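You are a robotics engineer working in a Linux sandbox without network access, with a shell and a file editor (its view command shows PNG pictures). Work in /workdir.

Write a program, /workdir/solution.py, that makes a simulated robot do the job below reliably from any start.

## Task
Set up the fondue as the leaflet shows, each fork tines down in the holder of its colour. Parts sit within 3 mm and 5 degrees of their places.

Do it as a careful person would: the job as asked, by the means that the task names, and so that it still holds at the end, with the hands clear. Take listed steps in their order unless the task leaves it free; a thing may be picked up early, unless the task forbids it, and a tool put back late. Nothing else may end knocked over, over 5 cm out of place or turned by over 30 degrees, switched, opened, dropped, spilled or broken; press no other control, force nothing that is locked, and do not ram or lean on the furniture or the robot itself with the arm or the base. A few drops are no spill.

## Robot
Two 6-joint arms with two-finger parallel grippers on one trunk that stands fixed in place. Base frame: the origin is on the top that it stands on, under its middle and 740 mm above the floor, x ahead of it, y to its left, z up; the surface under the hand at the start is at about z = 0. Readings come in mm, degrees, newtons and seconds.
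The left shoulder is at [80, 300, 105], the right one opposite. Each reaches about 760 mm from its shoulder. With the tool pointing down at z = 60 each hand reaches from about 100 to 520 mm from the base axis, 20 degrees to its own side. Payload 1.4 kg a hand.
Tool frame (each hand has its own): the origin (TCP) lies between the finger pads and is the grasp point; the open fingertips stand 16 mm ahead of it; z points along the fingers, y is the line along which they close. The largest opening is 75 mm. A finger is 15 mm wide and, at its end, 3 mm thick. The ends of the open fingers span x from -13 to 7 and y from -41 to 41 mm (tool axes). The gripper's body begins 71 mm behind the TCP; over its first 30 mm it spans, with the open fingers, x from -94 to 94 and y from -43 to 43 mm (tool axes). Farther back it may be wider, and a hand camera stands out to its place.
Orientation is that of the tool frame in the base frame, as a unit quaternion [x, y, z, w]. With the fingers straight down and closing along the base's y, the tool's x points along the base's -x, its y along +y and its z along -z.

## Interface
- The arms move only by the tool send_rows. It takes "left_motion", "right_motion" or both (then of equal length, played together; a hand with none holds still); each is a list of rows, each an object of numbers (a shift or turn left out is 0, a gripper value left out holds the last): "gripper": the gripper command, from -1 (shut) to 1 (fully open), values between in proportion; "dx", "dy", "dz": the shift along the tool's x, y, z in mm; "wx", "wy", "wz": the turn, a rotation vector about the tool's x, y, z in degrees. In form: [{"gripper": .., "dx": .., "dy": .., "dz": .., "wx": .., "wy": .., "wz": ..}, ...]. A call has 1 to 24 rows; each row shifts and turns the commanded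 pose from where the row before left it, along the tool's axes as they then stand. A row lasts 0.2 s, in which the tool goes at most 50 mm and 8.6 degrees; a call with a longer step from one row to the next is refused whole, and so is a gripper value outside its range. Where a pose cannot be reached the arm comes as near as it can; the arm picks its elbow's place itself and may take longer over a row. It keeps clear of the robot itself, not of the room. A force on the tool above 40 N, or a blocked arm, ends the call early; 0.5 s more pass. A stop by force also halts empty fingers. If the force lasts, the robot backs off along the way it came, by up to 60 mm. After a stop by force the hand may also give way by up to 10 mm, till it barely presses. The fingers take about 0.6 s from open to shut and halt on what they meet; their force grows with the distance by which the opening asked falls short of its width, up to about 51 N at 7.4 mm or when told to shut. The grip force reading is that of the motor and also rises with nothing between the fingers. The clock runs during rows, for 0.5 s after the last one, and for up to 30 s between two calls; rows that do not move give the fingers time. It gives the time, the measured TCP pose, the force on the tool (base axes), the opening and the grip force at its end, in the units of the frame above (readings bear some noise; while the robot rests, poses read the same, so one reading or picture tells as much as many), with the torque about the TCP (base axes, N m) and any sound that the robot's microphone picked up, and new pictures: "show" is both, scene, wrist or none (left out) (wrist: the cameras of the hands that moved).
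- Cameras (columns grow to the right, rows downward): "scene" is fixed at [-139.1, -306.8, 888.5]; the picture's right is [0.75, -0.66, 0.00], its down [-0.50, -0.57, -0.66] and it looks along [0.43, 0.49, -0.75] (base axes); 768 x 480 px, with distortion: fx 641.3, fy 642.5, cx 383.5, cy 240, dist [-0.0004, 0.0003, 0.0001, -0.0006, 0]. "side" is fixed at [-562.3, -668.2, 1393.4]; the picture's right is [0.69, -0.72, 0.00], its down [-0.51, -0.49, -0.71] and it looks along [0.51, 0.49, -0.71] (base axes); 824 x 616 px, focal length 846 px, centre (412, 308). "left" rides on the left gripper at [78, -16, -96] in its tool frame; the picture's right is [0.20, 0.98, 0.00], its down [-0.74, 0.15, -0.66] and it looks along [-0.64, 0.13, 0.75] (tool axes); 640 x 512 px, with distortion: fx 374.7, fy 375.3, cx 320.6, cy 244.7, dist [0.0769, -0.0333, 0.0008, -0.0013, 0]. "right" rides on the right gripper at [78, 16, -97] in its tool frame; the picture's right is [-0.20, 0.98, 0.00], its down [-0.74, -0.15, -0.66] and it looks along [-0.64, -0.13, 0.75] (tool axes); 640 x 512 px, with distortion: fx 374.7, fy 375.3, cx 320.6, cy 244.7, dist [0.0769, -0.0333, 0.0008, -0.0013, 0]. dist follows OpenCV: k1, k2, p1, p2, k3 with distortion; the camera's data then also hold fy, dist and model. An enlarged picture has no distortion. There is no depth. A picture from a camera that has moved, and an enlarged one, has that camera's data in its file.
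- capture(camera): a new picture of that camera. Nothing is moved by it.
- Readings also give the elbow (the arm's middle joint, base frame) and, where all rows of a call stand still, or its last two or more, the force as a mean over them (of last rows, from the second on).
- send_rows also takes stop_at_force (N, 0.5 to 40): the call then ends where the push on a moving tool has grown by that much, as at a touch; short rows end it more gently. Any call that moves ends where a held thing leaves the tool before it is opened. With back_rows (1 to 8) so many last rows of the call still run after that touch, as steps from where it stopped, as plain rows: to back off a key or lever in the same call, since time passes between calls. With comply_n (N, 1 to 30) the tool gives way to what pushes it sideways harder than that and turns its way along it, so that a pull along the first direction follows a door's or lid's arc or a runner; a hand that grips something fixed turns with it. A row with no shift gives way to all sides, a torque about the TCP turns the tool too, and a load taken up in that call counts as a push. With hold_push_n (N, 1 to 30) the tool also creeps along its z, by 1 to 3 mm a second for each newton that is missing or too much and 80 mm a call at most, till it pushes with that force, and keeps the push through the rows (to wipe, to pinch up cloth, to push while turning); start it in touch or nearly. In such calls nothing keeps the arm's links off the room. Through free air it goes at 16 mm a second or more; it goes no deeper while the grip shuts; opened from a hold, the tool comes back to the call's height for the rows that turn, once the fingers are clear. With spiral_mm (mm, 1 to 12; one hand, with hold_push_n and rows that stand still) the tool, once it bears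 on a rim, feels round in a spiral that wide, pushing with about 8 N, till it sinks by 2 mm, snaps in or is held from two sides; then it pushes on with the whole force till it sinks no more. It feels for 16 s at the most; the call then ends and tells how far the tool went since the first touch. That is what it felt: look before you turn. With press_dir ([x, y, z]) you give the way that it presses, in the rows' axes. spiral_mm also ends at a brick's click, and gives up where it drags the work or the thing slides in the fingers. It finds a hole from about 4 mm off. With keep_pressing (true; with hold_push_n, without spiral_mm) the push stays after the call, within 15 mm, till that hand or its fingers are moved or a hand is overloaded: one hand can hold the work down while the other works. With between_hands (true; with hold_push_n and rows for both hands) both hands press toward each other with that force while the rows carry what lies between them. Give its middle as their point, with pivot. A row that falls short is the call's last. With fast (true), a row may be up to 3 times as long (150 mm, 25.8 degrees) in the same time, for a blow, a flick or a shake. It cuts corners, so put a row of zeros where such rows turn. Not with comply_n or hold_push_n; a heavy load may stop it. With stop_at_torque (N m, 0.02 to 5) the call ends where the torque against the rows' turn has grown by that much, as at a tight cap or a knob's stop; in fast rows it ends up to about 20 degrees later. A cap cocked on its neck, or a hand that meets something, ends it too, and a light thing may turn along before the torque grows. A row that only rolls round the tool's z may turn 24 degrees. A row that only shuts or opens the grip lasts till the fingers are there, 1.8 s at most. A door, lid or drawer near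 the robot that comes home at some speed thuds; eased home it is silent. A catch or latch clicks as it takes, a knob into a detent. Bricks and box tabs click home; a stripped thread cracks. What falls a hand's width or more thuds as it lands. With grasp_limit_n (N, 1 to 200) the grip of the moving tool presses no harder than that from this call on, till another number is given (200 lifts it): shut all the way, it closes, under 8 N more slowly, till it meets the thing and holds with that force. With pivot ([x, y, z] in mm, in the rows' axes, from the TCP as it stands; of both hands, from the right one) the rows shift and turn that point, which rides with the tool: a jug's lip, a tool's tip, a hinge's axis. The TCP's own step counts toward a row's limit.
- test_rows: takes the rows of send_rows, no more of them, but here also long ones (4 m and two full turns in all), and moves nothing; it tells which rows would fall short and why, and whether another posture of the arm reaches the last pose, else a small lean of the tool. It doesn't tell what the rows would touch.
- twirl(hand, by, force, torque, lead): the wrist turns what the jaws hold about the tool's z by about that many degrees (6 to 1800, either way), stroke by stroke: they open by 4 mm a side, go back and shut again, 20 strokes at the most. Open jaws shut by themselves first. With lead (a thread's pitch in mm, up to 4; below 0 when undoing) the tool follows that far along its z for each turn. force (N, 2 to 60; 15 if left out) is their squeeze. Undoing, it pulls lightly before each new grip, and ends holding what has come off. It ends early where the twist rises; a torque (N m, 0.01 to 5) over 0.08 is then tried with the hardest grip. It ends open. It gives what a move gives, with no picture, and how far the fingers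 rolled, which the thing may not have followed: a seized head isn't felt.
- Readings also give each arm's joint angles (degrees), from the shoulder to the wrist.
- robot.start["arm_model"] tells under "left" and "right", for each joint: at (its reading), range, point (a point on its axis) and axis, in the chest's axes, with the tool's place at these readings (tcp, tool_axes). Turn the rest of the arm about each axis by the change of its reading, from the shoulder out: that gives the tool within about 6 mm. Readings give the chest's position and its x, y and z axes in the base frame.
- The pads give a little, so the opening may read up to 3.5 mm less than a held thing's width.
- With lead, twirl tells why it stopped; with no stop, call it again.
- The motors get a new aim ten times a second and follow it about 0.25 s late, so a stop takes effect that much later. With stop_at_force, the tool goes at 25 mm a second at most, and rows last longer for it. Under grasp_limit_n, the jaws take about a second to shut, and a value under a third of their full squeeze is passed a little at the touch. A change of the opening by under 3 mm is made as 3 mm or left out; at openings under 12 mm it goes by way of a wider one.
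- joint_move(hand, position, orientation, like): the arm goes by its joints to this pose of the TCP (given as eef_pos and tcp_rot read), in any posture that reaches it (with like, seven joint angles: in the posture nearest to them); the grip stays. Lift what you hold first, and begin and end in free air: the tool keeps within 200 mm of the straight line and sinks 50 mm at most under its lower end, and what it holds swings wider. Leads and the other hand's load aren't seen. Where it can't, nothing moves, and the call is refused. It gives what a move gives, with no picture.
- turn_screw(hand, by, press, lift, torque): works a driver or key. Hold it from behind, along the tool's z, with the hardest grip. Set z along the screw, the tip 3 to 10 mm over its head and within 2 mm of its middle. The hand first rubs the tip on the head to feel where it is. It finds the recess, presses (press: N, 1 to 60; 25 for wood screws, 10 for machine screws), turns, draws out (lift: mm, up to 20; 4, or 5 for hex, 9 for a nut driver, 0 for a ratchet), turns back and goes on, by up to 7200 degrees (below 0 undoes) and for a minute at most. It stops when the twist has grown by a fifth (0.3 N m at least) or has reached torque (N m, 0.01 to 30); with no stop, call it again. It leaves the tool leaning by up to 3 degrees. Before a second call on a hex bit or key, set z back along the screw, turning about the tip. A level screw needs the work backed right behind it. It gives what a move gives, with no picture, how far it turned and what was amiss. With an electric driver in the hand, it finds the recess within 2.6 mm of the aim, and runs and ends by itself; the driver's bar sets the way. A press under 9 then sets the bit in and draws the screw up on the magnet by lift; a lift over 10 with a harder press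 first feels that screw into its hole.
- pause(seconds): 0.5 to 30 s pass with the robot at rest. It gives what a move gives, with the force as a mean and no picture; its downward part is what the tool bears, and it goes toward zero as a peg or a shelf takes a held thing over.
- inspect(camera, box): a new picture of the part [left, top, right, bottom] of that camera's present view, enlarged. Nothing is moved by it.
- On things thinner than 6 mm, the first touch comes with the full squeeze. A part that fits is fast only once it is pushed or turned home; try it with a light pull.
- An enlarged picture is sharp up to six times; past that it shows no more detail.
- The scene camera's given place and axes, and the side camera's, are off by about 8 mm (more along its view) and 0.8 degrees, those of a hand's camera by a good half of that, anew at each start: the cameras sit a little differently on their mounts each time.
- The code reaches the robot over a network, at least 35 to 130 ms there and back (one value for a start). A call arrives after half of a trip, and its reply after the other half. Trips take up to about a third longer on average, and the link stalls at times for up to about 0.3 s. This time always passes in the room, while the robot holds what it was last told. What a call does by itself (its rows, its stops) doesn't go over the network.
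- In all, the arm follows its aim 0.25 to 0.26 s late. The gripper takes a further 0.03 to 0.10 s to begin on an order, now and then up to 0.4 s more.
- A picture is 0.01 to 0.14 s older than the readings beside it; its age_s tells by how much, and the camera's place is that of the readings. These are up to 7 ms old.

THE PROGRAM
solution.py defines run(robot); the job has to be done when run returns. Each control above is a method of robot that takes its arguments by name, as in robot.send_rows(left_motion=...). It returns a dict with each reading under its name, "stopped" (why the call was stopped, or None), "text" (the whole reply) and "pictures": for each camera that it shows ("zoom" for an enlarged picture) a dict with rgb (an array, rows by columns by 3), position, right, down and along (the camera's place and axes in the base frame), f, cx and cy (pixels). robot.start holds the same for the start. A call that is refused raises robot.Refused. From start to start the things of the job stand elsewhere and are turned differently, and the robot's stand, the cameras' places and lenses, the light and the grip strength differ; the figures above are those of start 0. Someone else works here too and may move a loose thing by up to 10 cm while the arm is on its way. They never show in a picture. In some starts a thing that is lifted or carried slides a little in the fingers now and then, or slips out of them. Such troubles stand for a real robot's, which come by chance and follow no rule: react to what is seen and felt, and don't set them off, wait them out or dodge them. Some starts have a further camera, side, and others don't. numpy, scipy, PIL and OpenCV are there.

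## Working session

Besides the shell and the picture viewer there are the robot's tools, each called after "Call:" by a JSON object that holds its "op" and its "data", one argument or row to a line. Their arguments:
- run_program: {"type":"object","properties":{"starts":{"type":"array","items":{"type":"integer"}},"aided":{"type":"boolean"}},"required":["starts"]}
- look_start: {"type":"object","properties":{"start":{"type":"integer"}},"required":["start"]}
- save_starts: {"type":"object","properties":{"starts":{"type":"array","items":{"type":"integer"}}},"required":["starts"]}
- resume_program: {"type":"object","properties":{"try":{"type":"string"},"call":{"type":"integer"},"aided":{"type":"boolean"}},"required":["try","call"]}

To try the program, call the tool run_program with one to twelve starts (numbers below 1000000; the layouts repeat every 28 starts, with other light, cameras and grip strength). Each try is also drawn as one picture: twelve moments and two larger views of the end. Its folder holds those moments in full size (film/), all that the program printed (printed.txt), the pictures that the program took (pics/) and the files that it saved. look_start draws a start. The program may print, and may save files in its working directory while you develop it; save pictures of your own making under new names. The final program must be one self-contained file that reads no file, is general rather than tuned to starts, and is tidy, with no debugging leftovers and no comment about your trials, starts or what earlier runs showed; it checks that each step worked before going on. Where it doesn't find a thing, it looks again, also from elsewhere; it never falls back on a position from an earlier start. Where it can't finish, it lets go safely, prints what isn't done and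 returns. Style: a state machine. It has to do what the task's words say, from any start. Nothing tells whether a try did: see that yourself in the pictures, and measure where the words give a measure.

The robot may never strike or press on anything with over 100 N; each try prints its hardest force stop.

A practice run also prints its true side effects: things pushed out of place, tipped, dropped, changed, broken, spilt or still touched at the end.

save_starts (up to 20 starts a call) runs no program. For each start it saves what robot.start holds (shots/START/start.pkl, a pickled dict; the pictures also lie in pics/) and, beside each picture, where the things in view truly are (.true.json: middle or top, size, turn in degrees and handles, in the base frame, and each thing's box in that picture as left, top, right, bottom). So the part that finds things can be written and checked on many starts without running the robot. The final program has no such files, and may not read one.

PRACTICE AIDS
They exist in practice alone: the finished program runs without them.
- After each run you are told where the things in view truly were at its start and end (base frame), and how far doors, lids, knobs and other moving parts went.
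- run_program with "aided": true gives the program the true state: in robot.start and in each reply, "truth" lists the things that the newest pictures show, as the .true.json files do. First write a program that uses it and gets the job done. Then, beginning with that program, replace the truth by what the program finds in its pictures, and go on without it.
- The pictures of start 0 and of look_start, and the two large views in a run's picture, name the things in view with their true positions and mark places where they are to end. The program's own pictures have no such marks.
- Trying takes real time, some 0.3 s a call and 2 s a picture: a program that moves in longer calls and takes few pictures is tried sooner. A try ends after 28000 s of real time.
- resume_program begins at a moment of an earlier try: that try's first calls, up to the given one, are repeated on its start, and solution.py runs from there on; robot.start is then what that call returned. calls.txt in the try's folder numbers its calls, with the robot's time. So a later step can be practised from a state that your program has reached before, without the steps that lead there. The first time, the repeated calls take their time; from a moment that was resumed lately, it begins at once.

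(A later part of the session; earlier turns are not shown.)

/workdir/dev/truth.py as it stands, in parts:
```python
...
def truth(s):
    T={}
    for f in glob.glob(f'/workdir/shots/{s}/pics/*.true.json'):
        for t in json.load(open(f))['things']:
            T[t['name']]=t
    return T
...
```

```bash
cd /workdir/dev/src; cat g_things.py h_room.py i_watch.py
```

```text
# ---------------------------------------------------------------- the things, their seats and the ways to hold them

# A grip is the tool's pose in the thing's frame. The fingers come and go along out, and overlap the thing by depth.
Grip = collections.namedtuple("Grip", "pose out depth width opening cost kind")
ROUND = 15          # the steps in which turns about a thing's own axis are tried
TURNS = np.arange(0, 360, ROUND)


def pinch(floor, tilt, contact=0):
    """The tool over a pinch along y: its fingertips reach down to floor and are centred so far above that."""
    return at(-contact * np.tan((21 - tilt) * RAD), 0, floor + 6 * abs(np.sin(tilt * RAD))) @ ry(180 - tilt) @ at(-1, 0, -16)


def upright_grips(shape, width, opening, floor, contact=0, offset=0, lean=0):
    """Grips from above, across the thing's middle or else on its wall, which lies offset from that and may lean."""
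    return [Grip(rz(yaw) @ at(0, side * offset, floor) @ rx(-side * lean) @ pinch(0, tilt, contact), UP,
                 shape.high[2] - floor, width, opening, 0.06 * abs(tilt - 12), "top")
            for tilt in (-10, 0, 10, 20, 30, 40) for side in ((1, -1) if offset else (1,)) for yaw in TURNS]


def fork_grips():
    """Grips across the foot of a lying fork's handle (whose y points up), and along the handle from its end."""
    across = [Grip(up(104) @ rz(spin) @ rx(-90) @ rz(flip) @ pinch(-4.5, tilt), np.array([0, 1, 0]), 11, 12, 28,
                   0.04 * (tilt + abs(spin)), kind)
              for flip, kind in ((90, "offer"), (-90, "across")) for tilt in (0, 15, 30) for spin in (-20, -10, 0, 10, 20)]
    along = [Grip(rz(yaw) @ pinch(122, tilt), UP, 35, 12, 34, 0.3 * (tilt - 12), "take") for tilt in (12, 16, 20, 26) for yaw in TURNS]
    return across + along


class Thing(Frame):
    """A part of the set. It looks the same again after a turn by period about its own axis."""

    at_rest = on_table = np.eye(4)
    FOUND = (30, 30, 0.3, 0.2, 0.2, 20)         # the doubt about a pose that comes from a search
    FALLEN = (30, 30, 12, 8, 8, 20)

    def __init__(self, name, shape, period, weight=0.0, grips=(), support=None, offset=None, depth=0.0):
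        """Its seat lies at offset on its support, and it sinks into that by depth."""
        super().__init__(shape=shape)
        self.name, self.period, self.weight, self.grips = name, period, weight, grips
        self.support, self.offset, self.depth = support, offset, depth
        self.known, self.missing, self.fallen, self.placed = False, True, False, False
        self.origin = None          # where it was last picked up
        self.table_turns = np.arange(0, period, 4) if period > ROUND else np.zeros(1)


class Fork(Thing):
    at_rest = up(17) @ rx(87) @ up(-120)
    on_table = up(6) @ rx(88) @ up(-120)
    FOUND = (30, 30, 4, 1.5, 1.5, 20)

    def __init__(self, colour, slate):
        super().__init__(colour + " fork", fork_shape(colour), ROUND, 0.2, fork_grips(), slate, None, HOLDER_TOP - HOLDER_FLOOR)
        self.table_turns = np.arange(0, 360, 4)

    def correct(self, step):
        super().correct(step)
        if self.parent is None:
            self.face(UP)

    def face(self, direction):
        """Turns the frame about the fork's axis till its y is nearest to a direction in the parent's axes."""
        self.T = self.T @ rz(bearing(direction @ self.T[:3, :3]) - 90)


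def fondue_set():
    """The slate, the stack in the leaflet's order, and the forks."""
    slate = Thing("slate", SLATE, 360)
    burner = Thing("burner", BURNER, ROUND, 1.5, upright_grips(BURNER, 56, 75, 9), slate, (SEAT, 0, SLATE_TOP), 6)
    ring = Thing("flame ring", FLAME_RING, 45, 0.5, upright_grips(FLAME_RING, 56, 75, 2.5), burner, (0, 0, 24), 8)
    stand = Thing("stand", STAND, 120, 2, upright_grips(STAND, 26, 46, 52, 10, 49), slate, (SEAT, 0, SLATE_TOP), 12)
    pot = Thing("pot", POT, 180, 4, upright_grips(POT, 5, 26, 36, 19, 49.3, 6.4), stand, (0, 0, 64), 7)
    guard = Thing("splash guard", GUARD, ROUND, 1, upright_grips(GUARD, 68, 75, 17), pot, (0, 0, 49.1), 7)
    lid = Thing("lid", LID, ROUND, 0.7, upright_grips(LID, 22, 44, 14), guard, (0, 0, 18.4), 6)
    return slate, [burner, ring, stand, pot, guard, lid], [Fork(colour, slate) for colour in COLOURS]
# ---------------------------------------------------------------- the room: clearance, routes and places to look from

class Setback(Exception):
    """A step did not work out."""


def framed(cameras, spots, distance):
    """Which spots lie within distance and well inside the pictures of these hand cameras, clear of shut fingers."""
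    local = carry(inv(cameras), spots)
    across, down = (local[..., i] / local[..., 2].clip(1) for i in (0, 1))
    return (np.abs(across) < 0.72) & (down > -0.54) & (down < np.minimum(1.2 * np.abs(across) - 0.22, 0.25)) & (norm(local) < distance)


class Room:
    LOW_CLUTTER, HIGH_CLUTTER = 170, 290      # how high things that are not part of the set may stand, near and far

    def __init__(self, robot):
        self.belief, self.arms = Belief(), []
        self.arms += [Arm(robot, self.belief, name, self.arms) for name in ("left", "right")]
        self.slate, self.stack, self.forks = fondue_set()
        self.things = [self.belief.add(thing, np.ones(6)) for thing in (self.slate, *self.stack, *self.forks)]
        self.mast = Frame(shape=MAST)
        self.bare_votes, self.under = np.zeros(len(TABLE)), np.zeros(len(TABLE), bool)
        self.openness = np.full(TABLE_SIZE, -60.0)
        self.finger_skin = fingers(0).skin(3, 0.2)
        self.link_skins = [shape.skin(40) for shape in LINKS]
        self.random = np.random.default_rng(0)

    @property
    def bare(self):
        return self.bare_votes > 0

    def other(self, arm):
        return self.arms[arm is self.arms[0]]

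    def standing(self, without=()):
        return [thing for thing in self.things if thing.known and thing not in without]

    def obstacles(self, arm):
        return [*self.standing([arm.held]), self.mast, *self.other(arm).parts()]

    def claim(self, things):
        """Maps the ground that is bare or under these things; something unknown may stand on the rest, if that is wide."""
        for thing in things:
            self.under |= KDTree(carry(thing.world, thing.shape.surface)[:, :2]).query(TABLE[:, :2])[0] < 14
        unknown = np.pad(~(self.bare | self.under).reshape(TABLE_SIZE), 3, constant_values=True)
        unknown = ndimage.binary_opening(unknown, np.ones((3, 3)))[3:-3, 3:-3]
        if not unknown.all():
            signed = ndimage.distance_transform_edt(~unknown) - ndimage.distance_transform_edt(unknown)
            self.openness = TABLE_STEP * (signed - np.sign(signed) / 2)

    def room_from_clutter(self, arm, points):
        """Distance of each point from where something unknown may stand."""
        reach = norm(points[..., :2] - arm.foot.world[:2, 3])
        height = np.clip(self.LOW_CLUTTER + 1.4 * (reach - 330), self.LOW_CLUTTER, self.HIGH_CLUTTER)
        cells = np.moveaxis((points - TABLE[0])[..., :2] / TABLE_STEP, -1, 0)
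        return np.maximum(points[..., 2] - height, ndimage.map_coordinates(self.openness, cells, order=1, cval=-60))

    @staticmethod
    def nearest(points, obstacles):
        """Distance of each point from the nearest of the obstacles."""
        room, flat = np.full(points.shape[:-1], 45.0), points.reshape(-1, 3)
        low, high = flat.min(0), flat.max(0)
        for obstacle in obstacles:
            T = obstacle.world
            middle = carry(T, obstacle.shape.middle)
            if norm(middle - middle.clip(low, high)) < obstacle.shape.radius + 45:
                room = np.minimum(room, obstacle.shape.distance(carry(inv(T), flat)).reshape(room.shape))
        return room

    def clearance(self, arm, q, gap, obstacles, load=None, floor=0):
        """The room round each point of an arm, its hand and its load at these joint angles: from what is known, and from clutter."""
        poses = [arm.foot.world @ T for T in link_poses(q)]
        points = np.vstack([self.finger_skin + np.outer(np.sign(self.finger_skin[:, 1] + 1e-9), (0, gap / 2, 0)), arm.body_skin])
        pads = 0.07 * (norm(points[:, [0, 2]]) - 25).clip(0)
        if load:
            points, pads = np.vstack([points, carry(load.T, load.shape.surface)]), np.r_[pads, np.zeros(len(load.shape.surface))]
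        points = carry(poses[6], points)
        own = np.minimum(*(LINKS[i].distance(carry(inv(poses[i]), points)) for i in (0, 1)))
        links = np.concatenate([carry(poses[i], self.link_skins[i]) for i in (1, 2, 3, 4)], 1)
        room = np.minimum(np.minimum(points[..., 2] - floor, own), self.nearest(points, obstacles)) - pads
        return np.c_[room, self.nearest(links, obstacles) - 10], self.room_from_clutter(arm, points)

    def room_to_move(self, arm, q):
        return [room.min(1) for room in self.clearance(arm, q, arm.gap, self.obstacles(arm), arm.held, 15)]

    @staticmethod
    def raised(arm, q, level):
        """Joint angles that bring the tool up to a level, unturned if the arm can do that."""
        T = link_poses(q)[6]
        rise = max(level - T[2, 3], 0)
        straight = joint_angles(up(rise) @ T)
        return straight if arm.leeway(straight) > 2 else q - (0, rise / norm(T[:2, 3]) / RAD, 0, 0, 0, 0)

    def route(self, arm, goal):
        """Joint angles to pass through on a clear way to the goal, the one that keeps best away from clutter."""
        start = arm.aimed()
        ends = self.room_to_move(arm, np.array([start, goal]))[0]
        hands = link_poses([start, goal])[6][:, :3, 3]

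        def cost(way):
            path = np.vstack([np.linspace(a, b, int(np.abs(b - a) @ (9, 9, 8, 5, 4, 3) / 20) + 3) for a, b in chain([start, *way, goal])])
            away = norm(link_poses(path)[6][:, None, :3, 3] - hands)
            wanted, total = np.minimum((ends - 1.5 + 0.12 * away).min(1), 22), len(path)
            for i in range(3):
                room, from_clutter = self.room_to_move(arm, path[i::3])
                if (room < wanted[i::3]).any() or (arm.leeway(np.array([goal, *way])) < 0).any():
                    return np.inf, np.inf
                total += 0.5 * (25 - from_clutter).clip(0).sum()
            return total, total - len(path)

        def ways():
            yield []
            for rise in (0, 20, 45, 80, 130, 200):
                highs = [self.raised(arm, q, hands[:, 2].max() + rise) for q in (start, goal)]
                yield from ([(highs[0] + highs[1]) / 2], highs[1:], highs[:1], highs)
            for spread in np.linspace(0.3, 1.5, 120):
                yield [q + spread * self.random.normal((0, -20, 0, 0, 0, 0), (15, 12, 15, 15, 15, 25)) for q in (start, goal)]

        least, best = np.inf, None
        for count, way in enumerate(ways()):
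            total, exposure = cost(way)
            if total < least:
                least, best = total, way
            if exposure < 10 or count > 24 and least < np.inf:
                break
        if best is None:
            raise Setback(f"no clear way for the {arm.name} arm")
        return [*best, goal]

    def go(self, arm, goal):
        arm.swing(self.route(arm, goal), 0.5 if arm.held else 0.9)

    def park(self, arm):
        goal = np.array([10 * arm.side, -25, 85, 75, 0, 0])
        if np.abs(arm.aimed() - goal).max() > 5:
            self.go(arm, goal)

    def vantage(self, arm, spots, weights, distance, liking=lambda eyes: 1, slant=45):
        """Joint angles from which the hand's camera sees most of these spots, and how much that is worth."""
        count, random = 6000, self.random
        aims = spots[random.choice(len(spots), count, p=weights / weights.sum())]
        cameras = (pose(p=aims) @ rz(random.uniform(0, 360, count)) @ ry(180 - random.uniform(0, slant, count))
                   @ up(-distance * random.uniform(0.8, 1.25, count)) @ rz(random.uniform(0, 360, count))
                   @ rx(-random.uniform(8, 24, count)))
        q = arm.angles(cameras @ inv(arm.camera.T))
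        reachable = arm.leeway(q) > 4
        cameras, q = cameras[reachable], q[reachable]
        eyes = cameras[:, :3, 3]
        worths = framed(cameras, spots, 1.6 * distance) * unit(eyes[:, None] - spots)[..., 2].clip(0) ** (90 / slant - 1) * weights
        factor = liking(eyes) * (1 - 0.001 * np.abs(q - arm.tool.q) @ (1, 1, 1, 0.5, 0.5, 0.3))
        order, best, screens = np.argsort(-worths.sum(1) * factor), (None, 0.0), self.obstacles(arm)
        for batch in np.array_split(order, len(order) // 50 + 1):
            if not len(batch) or worths[batch[0]].sum() * factor[batch[0]] <= 1.1 * best[1]:
                break
            for i in batch[np.minimum(*self.room_to_move(arm, q[batch])) > 22]:
                worth = worths[i] @ in_sight(spots, eyes[i], screens) * factor[i]
                best = (q[i], worth) if worth > best[1] else best
        return best
# ---------------------------------------------------------------- keeping the belief up to date with the hands' cameras

class Watch(Room):
    EXPECTED, SOUGHT = 0.62, 0.75       # the share of its edges that a thing has to show, where it is expected and elsewhere

    def __init__(self, robot):
        super().__init__(robot)
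        self.holder_votes = np.zeros((len(HOLDERS), len(COLOURS)))

    def view(self, arm, blockers):
        picture = arm.rest(2, show="wrist")["pictures"][arm.name]
        return View(picture, arm.camera, [part for each in blockers for part in each.parts()])

    def sight_fingers(self, arm):
        """Finds how the hand's camera sits against its fingers."""
        for gap in (FULL_GAP, 40, 10):
            arm.rest(3, gap)
            view = self.view(arm, [])
            tips = Frame(parent=arm.tool, shape=fingers(arm.gap))
            fit = Fit(view, tips, [], self.belief.doubt(tips, view), starts=60)
            if fit.share < self.SOUGHT:
                return False
            self.belief.learn(fit)
        return True

    def look(self, arm):
        """Takes in a new picture from a hand's camera, and gives the things that it shows."""
        view, things = self.view(arm, self.arms), self.standing()
        table = self.table_colour(view)
        things.sort(key=lambda thing: -len(Trace(view, thing, self.standing()).points))
        seen = [thing for thing in things if self.follow(arm, view, table, thing)]
        seen += [thing for thing in self.things if thing.missing and self.find(view, table, thing)]
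        if self.slate in seen:
            self.read_holders(view, table)
        self.note_bare_table(view)
        return seen

    def follow(self, arm, view, table, thing):
        """Fits a thing where it is expected, or notes that it is missing there."""
        others, prior = self.standing([thing]), self.belief.doubt(thing, view)
        fit = Fit(view, thing, others, prior)
        loose, vague = thing.parent is None, np.trace(prior[:3, :3]) > 8 ** 2
        if vague:
            seen = fit.count >= 35 and fit.share > self.SOUGHT and (not loose or colour_match(view, table, fit.placed, others) >= 0.5)
        else:
            seen = fit.count >= 20 and fit.share > self.EXPECTED
        if seen:
            self.belief.learn(fit)
            thing.missing = False
        elif loose and not thing.missing and fit.count >= 30 and (vague or fit.share < 0.5) and view.shows(thing, others) > 0.7:
            thing.missing = True
            arm.distrust()
        return seen

    def find(self, view, table, thing):
        """Searches a whole view for a thing."""
        others = [other for other in self.standing([thing]) if other.parent is not thing and not other.missing]
        fits = []
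        for doubt in (thing.FOUND, thing.FALLEN)[:1 + thing.fallen]:
            def fitted(T):
                probe = Frame(T, shape=thing.shape)
                return Fit(view, probe, others, self.belief.doubt(probe, view) + np.diag(np.square(doubt)), (4, 4, 6, 4, 4, 6))

            for T in likely_poses(view, table, thing, others):
                fits.append(fitted(T))
                if fits[-1].share > 0.5 and ROUND < thing.period < 180:
                    fits += [fitted(T @ rz(spin)) for spin in range(ROUND, thing.period, ROUND)]
            fits = [fit for fit in fits if fit.share > self.SOUGHT and (fit.count > 150 or view.shows(fit.placed, others) > 0.8)
                    and colour_match(view, table, fit.placed, others) >= 0.5]
            if fits:
                fit = max(fits, key=lambda each: each.gain)
                thing.T, thing.known, thing.missing, fit.thing = fit.thing.T, True, False, thing
                self.belief.loosen(thing.slots, doubt, 0)
                self.belief.learn(fit)
                return True
        return False

    def read_holders(self, view, table):
        for votes, (x, y) in zip(self.holder_votes, HOLDERS):
            values = view.colours(carry(self.slate.world, circle(8, HOLDER_TOP + 0.5) + (x, y, 0)), self.standing())
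            votes += [has_colour(values, table, colour).sum() for colour in COLOURS]
        order = max(itertools.permutations(range(len(HOLDERS))), key=lambda each: self.holder_votes[each, range(len(COLOURS))].sum())
        if (self.holder_votes[order, range(len(COLOURS))] > 0.6 * self.holder_votes.sum(1)[list(order)] + 4).sum() >= len(COLOURS) - 1:
            for fork, holder in zip(self.forks, order):
                fork.offset = (*HOLDERS[holder], HOLDER_FLOOR)

    def table_colour(self, view, sure=False):
        """The table's colour in a view: where it is known to be bare, else beside the things, else (unless sure) anywhere."""
        beside = ndimage.binary_dilation(self.under.reshape(TABLE_SIZE), iterations=2).ravel() & ~self.under
        for spots in (self.bare, beside) if sure else (self.bare, beside, TABLE[:, 0] < 560):
            values = view.colours(TABLE[spots], self.standing())
            if len(values) >= 20:
                return np.median(values[values.sum(1) >= np.percentile(values.sum(1), 20)], 0)
        return None if sure else np.median(view.levels[3], (0, 1))

    def note_bare_table(self, view):
        self.claim([thing for thing in self.standing() if thing.parent is None])
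        table = self.table_colour(view, True)
        shown = np.all([view.sees(TABLE + step, self.standing()) for step in circle(16, 0, 4)], 0)
        shown &= unit(view.world[:3, 3] - TABLE)[:, 2] > 0.6
        if shown.any() and table is not None:
            values = view.sample(view.project(TABLE[shown, None] + np.column_stack(grid(*[np.arange(-10, 11, 2.5)] * 2, [0])))[0], 1)
            bare = ~shown
            bare[shown] = (np.ptp(values.mean(2), axis=1) < 0.08 * table.mean()) & has_colour(values, table, "table").all(1)
            bare = ndimage.binary_opening(bare.reshape(TABLE_SIZE), np.ones((3, 3))).ravel()
            self.bare_votes = np.clip(self.bare_votes + shown * np.where(bare, 1, -0.6), -3, 3)
            self.claim([])

    def look_for(self, things, most=14):
        """Looks from one place after another till these things are found; tells whether they are."""
        spots = TABLE[(TABLE % (2 * TABLE_STEP) == 0).all(1)]
        weights, eyes_tried = np.exp(-(norm((spots - (400, 180, 0)) / (290, 480, 1)) ** 4)), []
        for _ in range(most):
            lost = [thing for thing in things if thing.missing]
            if not lost:
                break
            near = [np.exp(-(norm(spots - carry(thing.world, thing.shape.middle)) / 130) ** 2) for thing in lost if thing.known]
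            wanted = weights * (0.1 + 0.9 * (len(near) < len(lost)) + 10 * sum(near))

            def liking(eyes):
                return np.prod([1 - 0.7 * np.exp(-(norm(eyes - eye) / 120) ** 2) for eye in eyes_tried], 0)

            (q, _), arm = max(((self.vantage(arm, spots, wanted, 380, liking), arm) for arm in self.arms), key=lambda each: each[0][1])
            if q is None:
                break
            self.park(self.other(arm))
            self.go(arm, q)
            if not arm.held and arm.gap > 15:
                arm.rest(3, 10)
            self.look(arm)
            eyes_tried.append(arm.camera.world[:3, 3])
            weights[framed(arm.camera.world, spots, 600)] *= 0.2
        return not any(thing.missing for thing in things)
```

```bash
cd /workdir/dev/src; cat j_plan.py k_job.py
```

```text
# ---------------------------------------------------------------- choosing arms, grips, and places to pass things on

HOVER = 22          # how far clear of a thing the fingers stop for a first look, and a part over its seat
DETOUR = 12         # what a hand-over costs against other ways


def withdrawn(grip, distance):
    """The tool's pose in the thing's frame, so far back from a grip."""
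    return at(*grip.out * distance) @ grip.pose


def ends(grips):
    """The tool's poses in the thing's frame at these grips, and where the way to them begins."""
    return np.array([[withdrawn(grip, share * (grip.depth + HOVER)) for grip in grips] for share in (0, 1)])


class Planner(Watch):
    def seat(self, thing):
        return pose(self.slate.world[:3, :3], carry(thing.support.world, thing.offset))

    @staticmethod
    def strain(arm, poses):
        """How near an arm comes to its limits in going through the poses along the first axis."""
        leeway = arm.leeway(arm.angles(poses)).min(0)
        return np.where(leeway > 3, 40 / leeway.clip(3), np.inf)

    def awkwardness(self, arm, poses, gap, obstacles):
        """The strain of these poses and how little room they leave; infinite where they can't be had."""
        costs = self.strain(arm, poses).ravel()
        for stage in poses.reshape(len(poses), -1, 4, 4):
            left = np.flatnonzero(np.isfinite(costs))
            for batch in np.array_split(left, len(left) // 300 + 1) if len(left) else ():
                room, from_clutter = self.clearance(arm, arm.angles(stage[batch]), gap, obstacles)
                costs[batch] += np.where(room.min(1) > 0.3, 0.25 * np.exp(-room.clip(0) / 6).sum(1), np.inf)
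                costs[batch] += 0.02 * (20 - from_clutter).clip(0, 60).sum(1)
        return costs.reshape(poses.shape[1:-2])

    def fixed(self, without):
        return [*self.standing([without]), self.mast]

    def pick_costs(self, arm, thing, T, grips):
        obstacles = [*self.fixed(thing), Frame(T, shape=thing.shape)]
        return self.awkwardness(arm, T @ ends(grips), max(grip.opening for grip in grips), obstacles) + [grip.cost for grip in grips]

    def put_costs(self, arm, thing, goals, grips, depth):
        """The cost of bringing a thing down to each goal (rows) with each grip (columns), and of leaving it there."""
        held, left = goals[:, None] @ ends(grips)[:, None]
        gap = min(grips[0].width + 12, FULL_GAP)
        return self.awkwardness(arm, np.array([held, left, up(depth + HOVER) @ held]), gap, self.fixed(thing))

    def seat_costs(self, arm, thing, grips):
        return self.put_costs(arm, thing, self.seat(thing) @ rz(np.arange(0, 360, thing.period)), grips, thing.depth)

    def best_taking(self, arm, thing):
        """The cost and the grip with which an arm would best take a fork from the other, to seat it."""
        grips = [grip for grip in thing.grips if grip.kind == "take"][::len(TURNS)]
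        if not grips:
            return np.inf, None
        costs = self.seat_costs(arm, thing, grips).min(0) + [grip.cost for grip in grips]
        return DETOUR + costs.min(), grips[costs.argmin()]

    def finish_costs(self, arm, thing):
        """For each of a thing's grips, the cost of seating it once this arm holds it so."""
        passed_on = np.where([grip.kind == "offer" for grip in thing.grips], self.best_taking(self.other(arm), thing)[0], np.inf)
        return np.minimum(self.seat_costs(arm, thing, thing.grips).min(0), passed_on)

    def best_pick(self, thing):
        """The arm and the grip to pick a thing up with: to seat it, or else to bring it within the other arm's reach."""
        picks = np.array([self.pick_costs(arm, thing, thing.world, thing.grips) for arm in self.arms])
        if not np.isfinite(picks).any():
            raise Setback(f"no hand can get at the {thing.name}")
        finishes = np.array([self.finish_costs(arm, thing) if np.isfinite(costs).any() else costs for arm, costs in zip(self.arms, picks)])
        costs = picks + finishes.clip(None, 1000)
        arm, grip = np.unravel_index(costs.argmin(), costs.shape)
        return self.arms[arm], thing.grips[grip]

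    @staticmethod
    def present_grip(arm):
        return arm.grip._replace(pose=inv(arm.held.T))

    def best_seating(self, arm):
        """The turn with which an arm best seats what it holds, or None if it can't."""
        costs = self.seat_costs(arm, arm.held, [self.present_grip(arm)])[:, 0]
        return rz(costs.argmin() * arm.held.period) if np.isfinite(costs).any() else None

    def free_spots(self, thing):
        """Poses in which a thing would lie on bare table, and how much room each leaves round it."""
        bare = self.bare | (self.nearest(TABLE + (0, 0, 5), [Frame(thing.origin, shape=thing.shape)]) < 1)
        bare &= self.nearest(TABLE + (0, 0, 5), self.fixed(thing)) > 10
        poses = (pose(p=TABLE[bare])[:, None] @ rz(TURNS) @ thing.on_table).reshape(-1, 4, 4)
        outlines = carry(poses, thing.shape.surface[::5]) * (1, 1, 0)
        return poses, KDTree(TABLE[~bare]).query(outlines)[0].min(1)

    def best_spot(self, arm, passing_on=True):
        """Where an arm should set down what it holds, for one of the arms to seat it from there."""
        thing = arm.held
        if thing in self.forks:
            thing.face(-UP)
        grip = self.present_grip(arm)
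        poses, room = self.free_spots(thing)
        costs = self.strain(arm, poses @ ends([grip])) + np.where(room > 22, 250 / room.clip(22, 70), np.inf)
        chosen = self.random.permutation(np.flatnonzero(np.isfinite(costs)))[:300]
        poses, costs, takers = poses[chosen], costs[chosen], []
        for taker in self.arms if passing_on else ():
            finishes = self.finish_costs(taker, thing)
            if np.isfinite(finishes).any():
                takers.append((taker, [each for each, cost in zip(thing.grips, finishes) if cost < np.inf], finishes[finishes < np.inf]))
        hopes = costs + np.min([(self.strain(taker, poses[:, None] @ ends(grips)[:, None]) + finishes).min(1)
                                for taker, grips, finishes in takers] or [0 * costs], 0)
        options = []
        for i in np.argsort(hopes)[:np.isfinite(hopes).sum()]:
            cost = costs[i] + self.put_costs(arm, thing, poses[i:i + 1], [grip], 0)[0, 0]
            if np.isfinite(cost) and takers:
                cost += min((self.pick_costs(taker, thing, poses[i], grips) + finishes).min() for taker, grips, finishes in takers)
            options += [(cost, i)] * bool(np.isfinite(cost))
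            if len(options) == 10:
                break
        if not options:
            raise Setback(f"no free spot for the {thing.name}")
        return poses[min(options)[1]]

    def best_meeting(self, giver, grip):
        """Joint angles at which one arm offers its fork, and the turn about it with which the other takes this grip."""
        taker, fork, count = self.other(giver), giver.held, 4000
        places = self.random.uniform((200, -120, 140), (460, 160, 340), (count, 3))
        forks = pose(Rotation.from_quat(self.random.normal(size=(count, 4))).as_matrix(), places) @ up(-grip.pose[2, 3])
        gives = forks @ ends([self.present_grip(giver)])
        costs = self.strain(giver, gives) + 0.01 * places[:, 2]
        forks, gives, costs = forks[costs < np.inf], gives[:, costs < np.inf], costs[costs < np.inf]
        takes = forks[:, None] @ rz(TURNS) @ ends([grip])[:, None]
        hopes, options = costs[:, None] + self.strain(taker, takes), []
        for i in np.argsort(hopes.min(1))[:np.isfinite(hopes.min(1)).sum()]:
            q = giver.angles(gives[0, i])
            if min(room.min() for room in self.clearance(giver, q[None], giver.gap, self.fixed(fork), fork)) > 30:
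                totals = costs[i] + self.awkwardness(taker, takes[:, i], grip.opening, [*self.fixed(fork), *giver.parts(q)])
                k = totals.argmin()
                if totals[k] < np.inf:
                    leaving = self.awkwardness(giver, gives[:, i:i + 1], giver.grip.opening, taker.parts(taker.angles(takes[0, i, k]), 12))
                    options += [(totals[k] + leaving[0], i, k)] * bool(leaving[0] < np.inf)
            if len(options) == 25:
                break
        if not options:
            raise Setback(f"the hands can't meet with the {fork.name}")
        _, i, k = min(options)
        return giver.angles(gives[0, i]), grip._replace(pose=rz(TURNS[k]) @ grip.pose)
# ---------------------------------------------------------------- taking hold of things and putting them down

class Hands(Planner):
    TOUCH = 18                                          # N; more than the joints' friction shows
    CLOSING = np.array([1.5, 1.5, 1.5, 2, 2, 2])        # how far a thing moves as fingers shut or open on it
    SLIDING = np.array([1.2, 0.1, 1.2, 0.3, 2, 0.7])    # how far it may creep in them, in the tool's axes

    def doubt_grip(self, arm, sigmas):
        reach = lever(arm.held.T[:3, 3] - (0, 0, 10))
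        self.belief.loosen(arm.held.slots, reach @ np.diag(sigmas ** 2.0) @ reach.T)

    @staticmethod
    def gripping(arm):
        return max(arm.grip.width - 7, 0.8) < arm.gap < arm.grip.width + 4

    def lose(self, arm):
        """Notes that what an arm held has fallen."""
        thing, arm.held = arm.held, None
        self.belief.hand_over(thing, None)
        arm.tool.bear(0, np.zeros(3), self.belief)
        thing.T = at(*carry(thing.world, thing.shape.middle)[:2], 0) @ thing.at_rest
        thing.missing = thing.fallen = True

    def check_held(self, arm, witness=None):
        """Looks how a thing sits in the hand, and gives all the things seen."""
        thing = arm.held
        for sigmas in (self.SLIDING, 4 * self.CLOSING):
            if not self.gripping(arm):
                break
            self.doubt_grip(arm, sigmas)
            seen = self.look(arm)
            if thing in seen:
                return seen + (self.look(witness) if witness else [])
        raise Setback(f"the {thing.name} is not in the hand as it should be")

    def grasp(self, arm, thing, grip):
        """Brings the open fingers round a thing and shuts them; gives False if it turns out to lie elsewhere."""
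        def aim(distance):
            return thing.world @ withdrawn(grip, distance)

        arm.rest(3, grip.opening)
        planned = aim(0)
        self.go(arm, arm.angles(aim(grip.depth + HOVER)))
        for distance, within in ((grip.depth + 5, 1.2), (3, 1.0), (0, 0.7)):
            if thing not in self.look(arm) and distance:
                thing.missing = thing.parent is None
                raise Setback(f"the {thing.name} is not where it was")
            if norm(carry(inv(planned) @ aim(0), [(0, 0, 0), (30, 0, 0), (0, 0, 30)]) - [(0, 0, 0), (30, 0, 0), (0, 0, 30)]).max() > 15:
                return False
            arm.settle(aim(distance), np.array([0, 0, 12]), within, stop_at_force=self.TOUCH)
        arm.rest(4, 0)
        arm.grip = grip
        if not self.gripping(arm):
            arm.rest(3, grip.opening)
            self.belief.loosen(thing.slots, 3 * self.CLOSING)
            raise Setback(f"the fingers missed the {thing.name}")
        arm.held = thing
        self.belief.hand_over(thing, arm.tool)
        self.doubt_grip(arm, self.CLOSING)
        arm.tool.bear(thing.weight, carry(thing.T, thing.shape.middle), self.belief)
        return True

    def withdraw(self, arm, thing, grip, gap):
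        """Opens the fingers to a gap and draws them off a thing."""
        arm.rest(4, gap)
        arm.held = None
        arm.tool.bear(0, np.zeros(3), self.belief)
        arm.slide(at(*thing.world[:3, :3] @ grip.out * (grip.depth + HOVER)) @ arm.tool.world)

    def witness(self, arm):
        """Brings the other hand's camera to where it sees the held thing over its seat from the side."""
        other, thing = self.other(arm), arm.held
        foot = thing.world[:3, 3]
        across = unit(np.cross(arm.camera.world[:3, 3] - foot, UP))
        spots = foot + np.outer(np.linspace(-HOVER + 5, 90, 12), UP)
        q, worth = self.vantage(other, spots, np.ones(len(spots)), 330, lambda eyes: np.abs(unit(eyes - foot) @ across), 80)
        if q is None:
            raise Setback(f"the {thing.name} can't be seen from the side")
        if other.gap > 15:
            other.rest(3, 10)
        self.go(other, q)
        return other

    def put(self, arm, goal, depth, parent):
        """Lowers what an arm holds into the pose that goal() gives, and leaves it there."""
        thing = arm.held

        def aim(height):
            return up(height) @ goal() @ inv(thing.T)

        def miss(height):
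            return change(thing.world, up(height) @ goal())

        self.go(arm, arm.angles(aim(depth + HOVER)))
        planned = goal()
        seen = self.check_held(arm)
        if parent and parent.missing or norm(change(planned, goal())[:3]) > 15:
            raise Setback("the slate is not where it was")
        witness = self.witness(arm) if parent and thing in self.forks else None
        if witness:
            self.look(witness)
        for _ in range(5):
            arm.settle(aim(depth + 4), thing.T[:3, 3], 0.5)
            seen = self.check_held(arm, witness)
            if norm(miss(depth + 4)[:2]) < (0.7 if parent else 3) and norm(miss(depth + 4)[3:]) < 2:
                break
        for height in np.linspace(depth - 2, 1, 2 + int(depth / 20)) if depth else (1,):
            arm.settle(aim(height), thing.T[:3, 3], 0.7, 3, pace=3, stop_at_force=self.TOUCH)
        self.check_held(arm, witness)
        if miss(0)[2] < -3 - 0.1 * depth:
            raise Setback(f"the {thing.name} does not go down")
        grip = self.present_grip(arm)
        self.belief.hand_over(thing, parent)
        self.belief.loosen(thing.slots, self.CLOSING)
        self.withdraw(arm, thing, grip, min(grip.width + 12, FULL_GAP))

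    def sits(self, thing):
        """Whether a thing is believed to sit in its seat."""
        error = change(self.seat(thing), thing.world)
        lean = angle_between(thing.world[:3, 2], self.slate.world[:3, 2])
        if thing in self.forks:
            return norm(error[:2]) < 8 and abs(error[2]) < 8 and lean < 9
        spin = abs(wrap(error[5], thing.period)) if thing.period > 45 else 0
        return norm(error[:2]) < 2.7 and abs(error[2]) < 2.5 and lean < 3 and spin < 4

    def inspect(self, arm, thing):
        """Looks at a thing that was just put down, from elsewhere too if need be; tells whether it was seen."""
        for attempt in range(4):
            if attempt:
                spots, last = carry(thing.world, thing.shape.surface[::4]) + 2 * UP, arm.camera.world[:3, 3]
                q, _ = self.vantage(arm, spots, np.ones(len(spots)), 250, lambda eyes: 1 - np.exp(-(norm(eyes - last) / 120) ** 2), 60)
                if q is None:
                    break
                self.belief.loosen(thing.slots, attempt * self.CLOSING)
                self.go(arm, q)
            if thing in self.look(arm):
                return True
        return False


# ---------------------------------------------------------------- the job, as a state machine

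class Job(Hands):
    """Each state is a method that gives the next one."""

    MOST_SETBACKS = 8           # with any one thing

    def __init__(self, robot):
        super().__init__(robot)
        self.troubles = Setback, Stopped, robot.Refused
        self.setbacks = collections.Counter()
        self.thing = self.arm = self.spin = None
        self.awake = False

    def run(self):
        state = self.wake
        while state:
            try:
                state = state()
            except self.troubles as trouble:
                print(f"Setback in {state.__name__}: {trouble}")
                self.setbacks[self.thing] += 1
                state = None if state == self.give_up else self.recover if self.setbacks[self.thing] < self.MOST_SETBACKS else self.give_up

    def wake(self):
        for arm in self.arms:
            arm.swing([arm.aimed() - (0, 30, 0, 0, 0, 0)], 0.8)
        for arm in self.arms:
            self.park(arm)
            for turn_aside in (-25, 25, 0):
                if self.sight_fingers(arm):
                    break
                self.go(arm, arm.aimed() + (0, 0, 0, 0, turn_aside, 0))
        self.awake = True
        return self.survey

    def survey(self):
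        self.look_for(self.things)
        return self.choose

    def choose(self):
        waiting = [thing for thing in (*self.stack, *self.forks) if not thing.placed]
        if not waiting:
            return self.finish
        self.thing = thing = waiting[0]
        self.arm = arm = next((arm for arm in self.arms if arm.held), None)
        if not self.look_for([self.slate, thing]):
            raise Setback(f"the {thing.name if thing.missing else 'slate'} can't be found")
        if thing.offset is None:
            self.slate.missing = True
            raise Setback("the holders' colours are not clear")
        if arm is None:
            return self.pick
        self.spin = self.best_seating(arm)
        if self.spin is not None:
            return self.place
        if arm.grip.kind == "offer" and self.best_taking(self.other(arm), thing)[0] < np.inf:
            return self.hand_over
        return self.set_down

    def pick(self):
        thing = self.thing
        arm, grip = self.best_pick(thing)
        self.park(self.other(arm))
        thing.origin = thing.world
        if self.grasp(arm, thing, grip):
            arm.slide(up(HOVER + 15 + thing.depth * (thing.origin[2, 3] > 30)) @ arm.tool.world)
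            self.check_held(arm)
        return self.choose

    def hand_over(self):
        giver, taker, fork = self.arm, self.other(self.arm), self.thing
        q, grip = self.best_meeting(giver, self.best_taking(taker, fork)[1])
        self.park(taker)
        self.go(giver, q)
        self.check_held(giver)
        if self.grasp(taker, fork, grip):
            self.withdraw(giver, fork, giver.grip, giver.grip.opening)
            self.check_held(taker, giver)
            self.park(giver)
        return self.choose

    def set_down(self):
        arm, thing = self.arm, self.thing
        spot = self.best_spot(arm)
        self.park(self.other(arm))
        self.put(arm, lambda: spot, 0, None)
        if thing in self.look(arm) and thing in self.stack:
            self.belief.level(thing, None, 0)
        return self.choose

    def place(self):
        arm, thing = self.arm, self.thing
        self.park(self.other(arm))
        self.put(arm, lambda: self.seat(thing) @ self.spin, thing.depth, self.slate)
        if not self.inspect(arm, thing):
            self.belief.hand_over(thing, None)
            thing.missing = thing.fallen = True
            raise Setback(f"the {thing.name} is not to be seen in its place")
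        if not self.sits(thing):
            raise Setback(f"the {thing.name} does not sit right")
        if thing in self.stack:
            self.belief.level(thing, self.slate, self.seat(thing)[2, 3])
        thing.placed = True
        return self.choose

    def recover(self):
        if not self.awake:
            return self.wake
        for arm in self.arms:
            arm.rest(2)
            if arm.held and arm.gap < max(arm.grip.width - 10, 0.8):
                self.lose(arm)
            if self.room_to_move(arm, arm.aimed()[None])[0][0] < 10:
                rise = arm.held.depth + HOVER if arm.held else 40
                arm.swing([self.raised(arm, arm.aimed(), arm.tool.T[2, 3] + rise * share) for share in (0.3, 0.6, 1)], 0.3)
        return self.choose

    def finish(self):
        for arm in self.arms:
            self.park(arm)
        print("The fondue is set up.")

    def give_up(self):
        print("Not done:", ", ".join(thing.name for thing in (*self.stack, *self.forks) if not thing.placed))
        for arm in self.arms:
            if arm.held:
                spot = self.best_spot(arm, False)
                self.put(arm, lambda: spot, 0, None)
            self.park(arm)


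def run(robot):
    Job(robot).run()
```

```bash
cd /workdir/dev; cat sim.py build.py truth.py mont.py ex4.py t6.py; ls ../runs; ls ../runs/008_start1
```

```text
"""Kinematic dry run of the planner with true places."""
from rep import *
from truth import start
import sys,json,traceback
def extras(s,T):
    l=s%28; off={1:(0,200),10:(50,250),5:(-50,-50)}.get(l,(-50,0) if l in(7,8,11,13,14,19,20,22,23) else (0,0))
    wedge=Shape(hulls=[np.vstack([box((-210,-96,0),(210,96,2)),box((-210,20,263),(210,96,265))])])
    wedge2=Shape(hulls=[np.vstack([box((-210,-96,0),(210,96,2)),box((-210,20,263),(210,96,265))])])
    X={'mill':Frame(at(236+off[0],-406+off[1],0),shape=Shape(hulls=[box((-65,-67,0),(65,67,125)),box((-90,-14,100),(14,14,145))])),
       'cone':Frame(at(288+off[0],-286+off[1],0),shape=Shape([(0,0,0,17,0,33)])),
       'leafM':Frame(at(446+off[0],-496+off[1],0)@rz(-109),shape=wedge),
       'leafF':Frame(at(612,176,0)@rz(-94) if l==5 else at(694+off[0],232+off[1],0)@rz(-109),shape=wedge)}
    mid=np.mean([T[c+' fondue fork']['centre'] for c in COLOURS],0)
    X['rest']=Frame(at(mid[0],mid[1],0)@rz(T['blue fondue fork']['yaw'])@at(0,-10,0),shape=Shape(hulls=[box((-67,-60,0),(67,60,4)),box((-67,-52,0),(67,-44,12)),box((-67,34,0),(67,42,12))]))
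    return X
class Fake:
    class Refused(Exception): pass
    def __init__(s,st): s.start=st; s.r={k:v for k,v in st.items() if k!='pictures'}; s.r['stopped']=None; s.rows=0; s.calls=0; s.worst={}
    def send_rows(s,left_motion=None,right_motion=None,**o):
        J=s.job; arm=J.arms[left_motion is None]; n=arm.name; T=arm.read_pose(s.r); qs=[]; s.calls+=1
        for r in left_motion or right_motion:
            d=np.array([r[k] for k in('dx','dy','dz','wx','wy','wz')]); assert norm(d[:3])<=50 and norm(d[3:])<=8.6,d
            T=T@pose(turn(d[3:]),d[:3]); s.rows+=1; qs.append(joint_angles(inv(arm.drawn_foot)@T)+arm.tool.errors(arm.tool.read))
            if 'gripper' in r:
                g=(r['gripper']+1)*37.5; s.r[n+'_finger_gap']=max(g,s.width) if g==0 else g
        s.r[n+'_eef_pos']=T[:3,3]; s.r[n+'_tcp_rot']=Rotation.from_matrix(T[:3,:3]).as_quat()
        qs=np.array(qs); poses=[arm.foot.world@T for T in link_poses(qs)]
        pts=np.vstack([J.finger_skin+np.outer(np.sign(J.finger_skin[:,1]+1e-9),(0,arm.gap/2,0)),arm.body_skin]+([carry(arm.held.T,arm.held.shape.surface)] if arm.held else []))
        P=np.concatenate([carry(poses[6],pts)]+[carry(poses[i],J.link_skins[i]) for i in(1,2,3,4)],1)
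        for k,o in s.X.items():
            if k=='rest' and J.thing in J.forks: continue
            d=J.nearest(P,[o]).min()
            if d<s.worst.get(k,(45,))[0]: s.worst[k]=(round(d),n[0],J.thing.name if J.thing else 'survey')
        return dict(s.r)
class Dry(Job):
    def sight_fingers(s,arm): return True
    def look(s,arm):
        s.looks+=1; seen=[]
        for t in s.things:
            if not t.known and framed(arm.camera.world,carry(s.truth[t],[t.shape.middle]),600)[0]:
                t.T=s.truth[t]; t.known=True
            if t.known: t.missing=False; seen.append(t)
        s.bare_votes[framed(arm.camera.world,TABLE,600)&(s.nearest(TABLE+(0,0,1),[*arm.robot.X.values(),*[Frame(t.world if t.known else s.truth[t],shape=t.shape) for t in s.things]])>22)&(TABLE[:,0]<660)&(TABLE[:,0]>110)]=1; s.claim([t for t in s.standing() if t.parent is None])
        for f,h in zip(s.forks,HOLDERS): f.offset=(*h,HOLDER_FLOOR)
        return seen
    def grasp(s,arm,thing,grip):
        arm.robot.width=grip.width; tilt=angle_between((thing.world@grip.pose)[:3,2],-UP)
        s.story.append('%s:%s%d'%(thing.name[:3] if grip.kind!='take' else '>',arm.name[0].upper(),tilt)); return super().grasp(arm,thing,grip)
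    def set_down(s): r=super().set_down(); s.story.append('(%d,%d)'%tuple(carry(s.thing.world,s.thing.shape.middle)[:2])); return r
    def witness(s,arm):
        o=super().witness(arm); foot=arm.held.world[:3,3]; across=unit(np.cross(arm.camera.world[:3,3]-foot,UP)); e=o.camera.world[:3,3]
        s.story.append('w%d/%d'%(10*abs(unit(e-foot)@across),norm(e-foot))); return o
if __name__=='__main__':
  for s in map(int,sys.argv[1:]):
    T=truth(s); 
    for o in (s+28,s-28):
        if 0<=o<40: T={**truth(o),**T}
    if any(n not in T for n in NAMES.values()): print(s,'no truth',[n for n in NAMES.values() if n not in T]); continue
    R=Fake(start(s)); J=Dry(R); R.job=J; R.X=extras(s,T); J.looks=0; J.story=[]; t0=time.time()
    J.truth={t:tpose(T[NAMES[t.name]]) for t in J.things}
    J.run(); print(s,' '.join(J.story),'|',R.calls,R.rows,J.looks,'%ds'%(time.time()-t0),{k:v for k,v in R.worst.items() if v[0]<20},flush=True)
import glob
def source(): return '\n\n'.join(open(f).read() for f in sorted(glob.glob('/workdir/dev/src/*.py')))
if __name__=='__main__': open('/workdir/dev/full.py','w').write(source())
import json,glob,pickle
def truth(s):
    T={}
    for f in glob.glob(f'/workdir/shots/{s}/pics/*.true.json'):
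        for t in json.load(open(f))['things']:
            T[t['name']]=t
    return T
def start(s): return pickle.load(open(f'/workdir/shots/{s}/start.pkl','rb'))
import sys,glob,numpy as np,cv2
def mont(ims,out,cols=3,scale=1.0,labels=None):
    ims=[cv2.resize(i,None,fx=scale,fy=scale,interpolation=cv2.INTER_AREA) if scale!=1 else i.copy() for i in ims]
    h=max(i.shape[0] for i in ims);w=max(i.shape[1] for i in ims)
    rows=(len(ims)+cols-1)//cols
    M=np.zeros((rows*h,cols*w,3),np.uint8)
    for k,i in enumerate(ims):
        i=np.ascontiguousarray(i)
        if labels: cv2.putText(i,str(labels[k]),(3,14),0,.5,(255,255,0),1)
        M[k//cols*h:k//cols*h+i.shape[0],k%cols*w:k%cols*w+i.shape[1]]=i
    cv2.imwrite('/workdir/view/'+out+'.png',M[...,::-1])
def last(): return sorted(glob.glob('/workdir/runs/*'))[-1]
from full import *
import pickle,time
np.set_printoptions(precision=2,suppress=True,linewidth=200)
def run(robot):
    room=Room(robot); log=[]
    def snap(arm,tag,r):
        p=dict(r['pictures'][arm.name]); p['rgb']=cv2.imencode('.png',p['rgb'])[1]
        log.append(dict(arm=arm.name,tag=tag,pic=p,reply={k:v for k,v in r.items() if k not in('pictures','text')}))
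    for arm in room.arms:
        arm.swing([arm.aimed()-(0,30,0,0,0,0)],.8)
    for arm in room.arms:
        room.park(arm)
        for gap in (12,40,75): arm.rest(3,gap); snap(arm,'gap',arm.rest(1,show='wrist'))
    x,y=grid(np.arange(100,680,40.),np.arange(-260,740,40.)); spots=np.c_[x,y,0*x]; w=np.ones(len(x))
    for k in range(9):
        t=time.time(); opts=[(room.vantage(a,spots,w,400),a) for a in room.arms]
        (q,worth),arm=max(opts,key=lambda o:o[0][1]); 
        room.park(room.other(arm)); room.go(arm,q); r=arm.rest(3,show='wrist'); snap(arm,'survey',r)
        v=View(r['pictures'][arm.name],arm.camera,arm.parts())
        seen=np.all([v.sees(spots+d) for d in circle(45,20,4)],0)&(norm(spots-v.world[:3,3])<650); w[seen]*=.15
        print(arm.name,q,v.world[:3,3],v.world[:3,2],round(worth,1),(w==1).sum(),round(time.time()-t,1))
    pickle.dump(dict(start={k:v for k,v in robot.start.items()},log=log),open('log.pkl','wb'))
from sim import *
ims=[]; crops=[]
def mapim(room,X):
    im=np.zeros((*TABLE_SIZE,3),np.uint8); im[room.openness>0]=(70,70,70); im[room.under.reshape(TABLE_SIZE)]=(0,0,200); im[room.bare.reshape(TABLE_SIZE)]=(200,200,200)
    im=cv2.resize(im,None,fx=6,fy=6,interpolation=0)
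    for o in X.values():
        P=carry(o.world,o.shape.skin(12))[:,:2]; P=P[ConvexHull(P).vertices]
        cv2.polylines(im,[((P-TABLE[0,:2]+10)*.3)[:,::-1].astype(np.int32)],True,(255,0,0))
    return im[::-1,::-1]
if __name__=='__main__':
  for s in map(int,sys.argv[1:]):
    D=load(f'../runs/008_start{s}'); r=Rb(); r.start=D['start']; room=Watch(r); T=truth(s); B=room.belief; X=extras(s,T); line=''
    for k,l in enumerate(D['log']):
        arm=room.arms[l['arm']=='right']; arm.note(l['reply'])
        if l['tag']=='gap':
            if arm.gap>30:
                v=View(l['pic'],arm.camera,[]); tips=Frame(parent=arm.tool,shape=fingers(arm.gap)); f=Fit(v,tips,[],B.doubt(tips,v),starts=60); B.learn(f)
            continue
        room.view=lambda arm,bl: View(l['pic'],arm.camera,[p for a in bl for p in a.parts()])
        seen=room.look(arm)
        if room.forks[2].known and room.forks[2].missing and len(crops)<8:
            v=room.view(arm,room.arms); c=v.project(carry(room.forks[2].world,(0,0,80)))[0].astype(int)
            if v.shows(room.forks[2],[])>.7: crops.append(cv2.resize(cv2.getRectSubPix(draw(v,room.forks[2:3],room.standing()),(186,186),tuple(map(float,c))),None,fx=2,fy=2))
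        line+=' %d'%sum(t.missing for t in room.things)
    e=errs(room,T)[0]; print(s,line,[t.name for t in room.things if t.missing],{k:v for k,v in e.items() if np.abs(v).max()>1.8},[f.offset and f.offset[1] for f in room.forks])
    ims.append(mapim(room,X)); print([(f.name[:3],carry(f.world,(0,0,78.5)).round().tolist(),f.world[:2,2].round(1).tolist()) for f in room.forks])
  mont(ims,'a',4); crops and mont(crops,'b',4)
003_start2
004_start0
005_start0
006_start0
007_start0
007_start2
007_start8
008_start1
008_start10
008_start14
008_start16
008_start20
008_start3
008_start5
008_start7
calls.txt
film
film.png
log.pkl
pics
printed.txt
solution.py
```

```bash
cd /workdir/dev; cat rep.py; cat ../runs/008_start1/calls.txt | head -5; python -c "
from truth import *
T=truth(0)
for k,v in T.items(): print(k,{a:b for a,b in v.items() if a not in('name','box')})
"
```

```text
from full import *
import pickle,glob,time
from truth import truth
from mont import mont
np.set_printoptions(precision=2,suppress=True,linewidth=200)
def load(d):
    D=pickle.load(open(d+'/log.pkl','rb'))
    for l in D['log']: l['pic']['rgb']=cv2.imdecode(l['pic']['rgb'],1)
    return D
class Rb: pass
def draw(view,things,others=(),g=.8):
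    im=np.ascontiguousarray((255*(view.rgb/255.)**g).astype('uint8'))
    for t in things:
        tr=Trace(view,t,[*things,*others],5)
        for p in tr.pixels: cv2.circle(im,(int(p[0]*16),int(p[1]*16)),12,(0,255,255),-1,cv2.LINE_AA,4)
    return im
NAMES={'slate':'fondue slate','burner':'fondue burner','flame ring':'flame ring','stand':'pot stand','pot':'fondue pot','splash guard':'splash guard','lid':'fondue lid',**{c+' fork':c+' fondue fork' for c in COLOURS}}
def tpose(t):
    if 'fork' in t['name']: return at(*t['centre'])@rz(t['yaw'])@rx(t['tilt'])@at(0,0,-78.5)
    return at(*t['centre'][:2],0)@rz(t['yaw'])
def errs(room,T):
    """errors against truth after the best planar alignment"""
    th=[t for t in room.things if t.known]; mid=lambda t,P:carry(P,(0,0,78.5) if 'fork' in t.name else (0,0,0))
    A=np.array([mid(t,t.world) for t in th]); B=np.array([mid(t,tpose(T[NAMES[t.name]])) for t in th])
    a,b=A-A.mean(0),B-B.mean(0); ang=np.arctan2((a[:,0]*b[:,1]-a[:,1]*b[:,0]).sum(),(a[:,:2]*b[:,:2]).sum())/RAD
    e=carry(rz(ang),a)-b; e[:,2]=(A-B)[:,2]
    return {t.name:x.round(1).tolist() for t,x in zip(th,e)},(A-B).mean(0),ang
1 2.4 s send_rows
2 4.4 s send_rows
3 5.9 s send_rows
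4 7.5 s send_rows
5 8.4 s send_rows
fondue slate {'centre': [423.0, 213.0, 34.0], 'size': [210.0, 160.0, 68.0], 'yaw': -94.0, 'tilt': 0, 'foot_top_z': [0.0, 68.0]}
blue fondue fork {'centre': [449.0, -1.0, 15.0], 'size': [12.0, 12.0, 157.0], 'yaw': 2.0, 'tilt': 87, 'foot_top_z': [2.0, 27.0]}
yellow fondue fork {'centre': [377.0, -3.0, 15.0], 'size': [12.0, 12.0, 157.0], 'yaw': 2.0, 'tilt': 87, 'foot_top_z': [2.0, 27.0]}
green fondue fork {'centre': [485.0, 0.0, 15.0], 'size': [12.0, 12.0, 157.0], 'yaw': 2.0, 'tilt': 87, 'foot_top_z': [2.0, 27.0]}
white fondue fork {'centre': [413.0, -2.0, 15.0], 'size': [12.0, 12.0, 157.0], 'yaw': 2.0, 'tilt': 87, 'foot_top_z': [2.0, 27.0]}
fondue burner {'centre': [271.0, 310.0, 16.0], 'size': [56.0, 56.0, 32.0], 'yaw': -168.0, 'tilt': 0, 'foot_top_z': [0.0, 32.0]}
flame ring {'centre': [287.0, 451.0, 6.0], 'size': [56.0, 56.0, 11.0], 'yaw': 90.0, 'tilt': 0, 'foot_top_z': [0.0, 11.0]}
pot stand {'centre': [493.0, 435.0, 36.0], 'size': [124.0, 124.0, 71.0], 'yaw': -92.0, 'tilt': 0, 'foot_top_z': [0.0, 71.0]}
fondue pot {'centre': [602.0, -53.0, 28.0], 'size': [106.0, 140.0, 56.0], 'yaw': -90.0, 'tilt': 0, 'foot_top_z': [0.0, 56.0]}
splash guard {'centre': [508.0, -186.0, 12.0], 'size': [112.0, 112.0, 24.0], 'yaw': -91.0, 'tilt': 0, 'foot_top_z': [0.0, 24.0]}
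fondue lid {'centre': [287.0, -15.0, 15.0], 'size': [72.0, 72.0, 29.0], 'yaw': 153.0, 'tilt': 0, 'foot_top_z': [0.0, 29.0]}
new cone {'centre': [288.0, -286.0, 17.0], 'size': [34.0, 34.0, 33.0], 'yaw': -90.0, 'tilt': 0, 'foot_top_z': [0.0, 33.0]}
crank nut {'centre': [236.0, -406.0, 125.0], 'size': [27.0, 27.0, 20.0], 'yaw': -90.0, 'tilt': 0, 'foot_top_z': [114.0, 135.0]}
bridge bar {'centre': [236.0, -406.0, 93.0], 'size': [134.0, 18.0, 18.0], 'yaw': -90.0, 'tilt': 0, 'foot_top_z': [84.0, 102.0]}
leaflet {'centre': [448.0, -497.0, 133.0], 'size': [420.0, 193.0, 265.0], 'yaw': -110.0, 'tilt': 0, 'foot_top_z': [0.0, 265.0]}
coffee mill {'centre': [236.0, -406.0, 63.0], 'size': [134.0, 130.0, 125.0], 'yaw': -90.0, 'tilt': 0, 'foot_top_z': [0.0, 125.0]}
```

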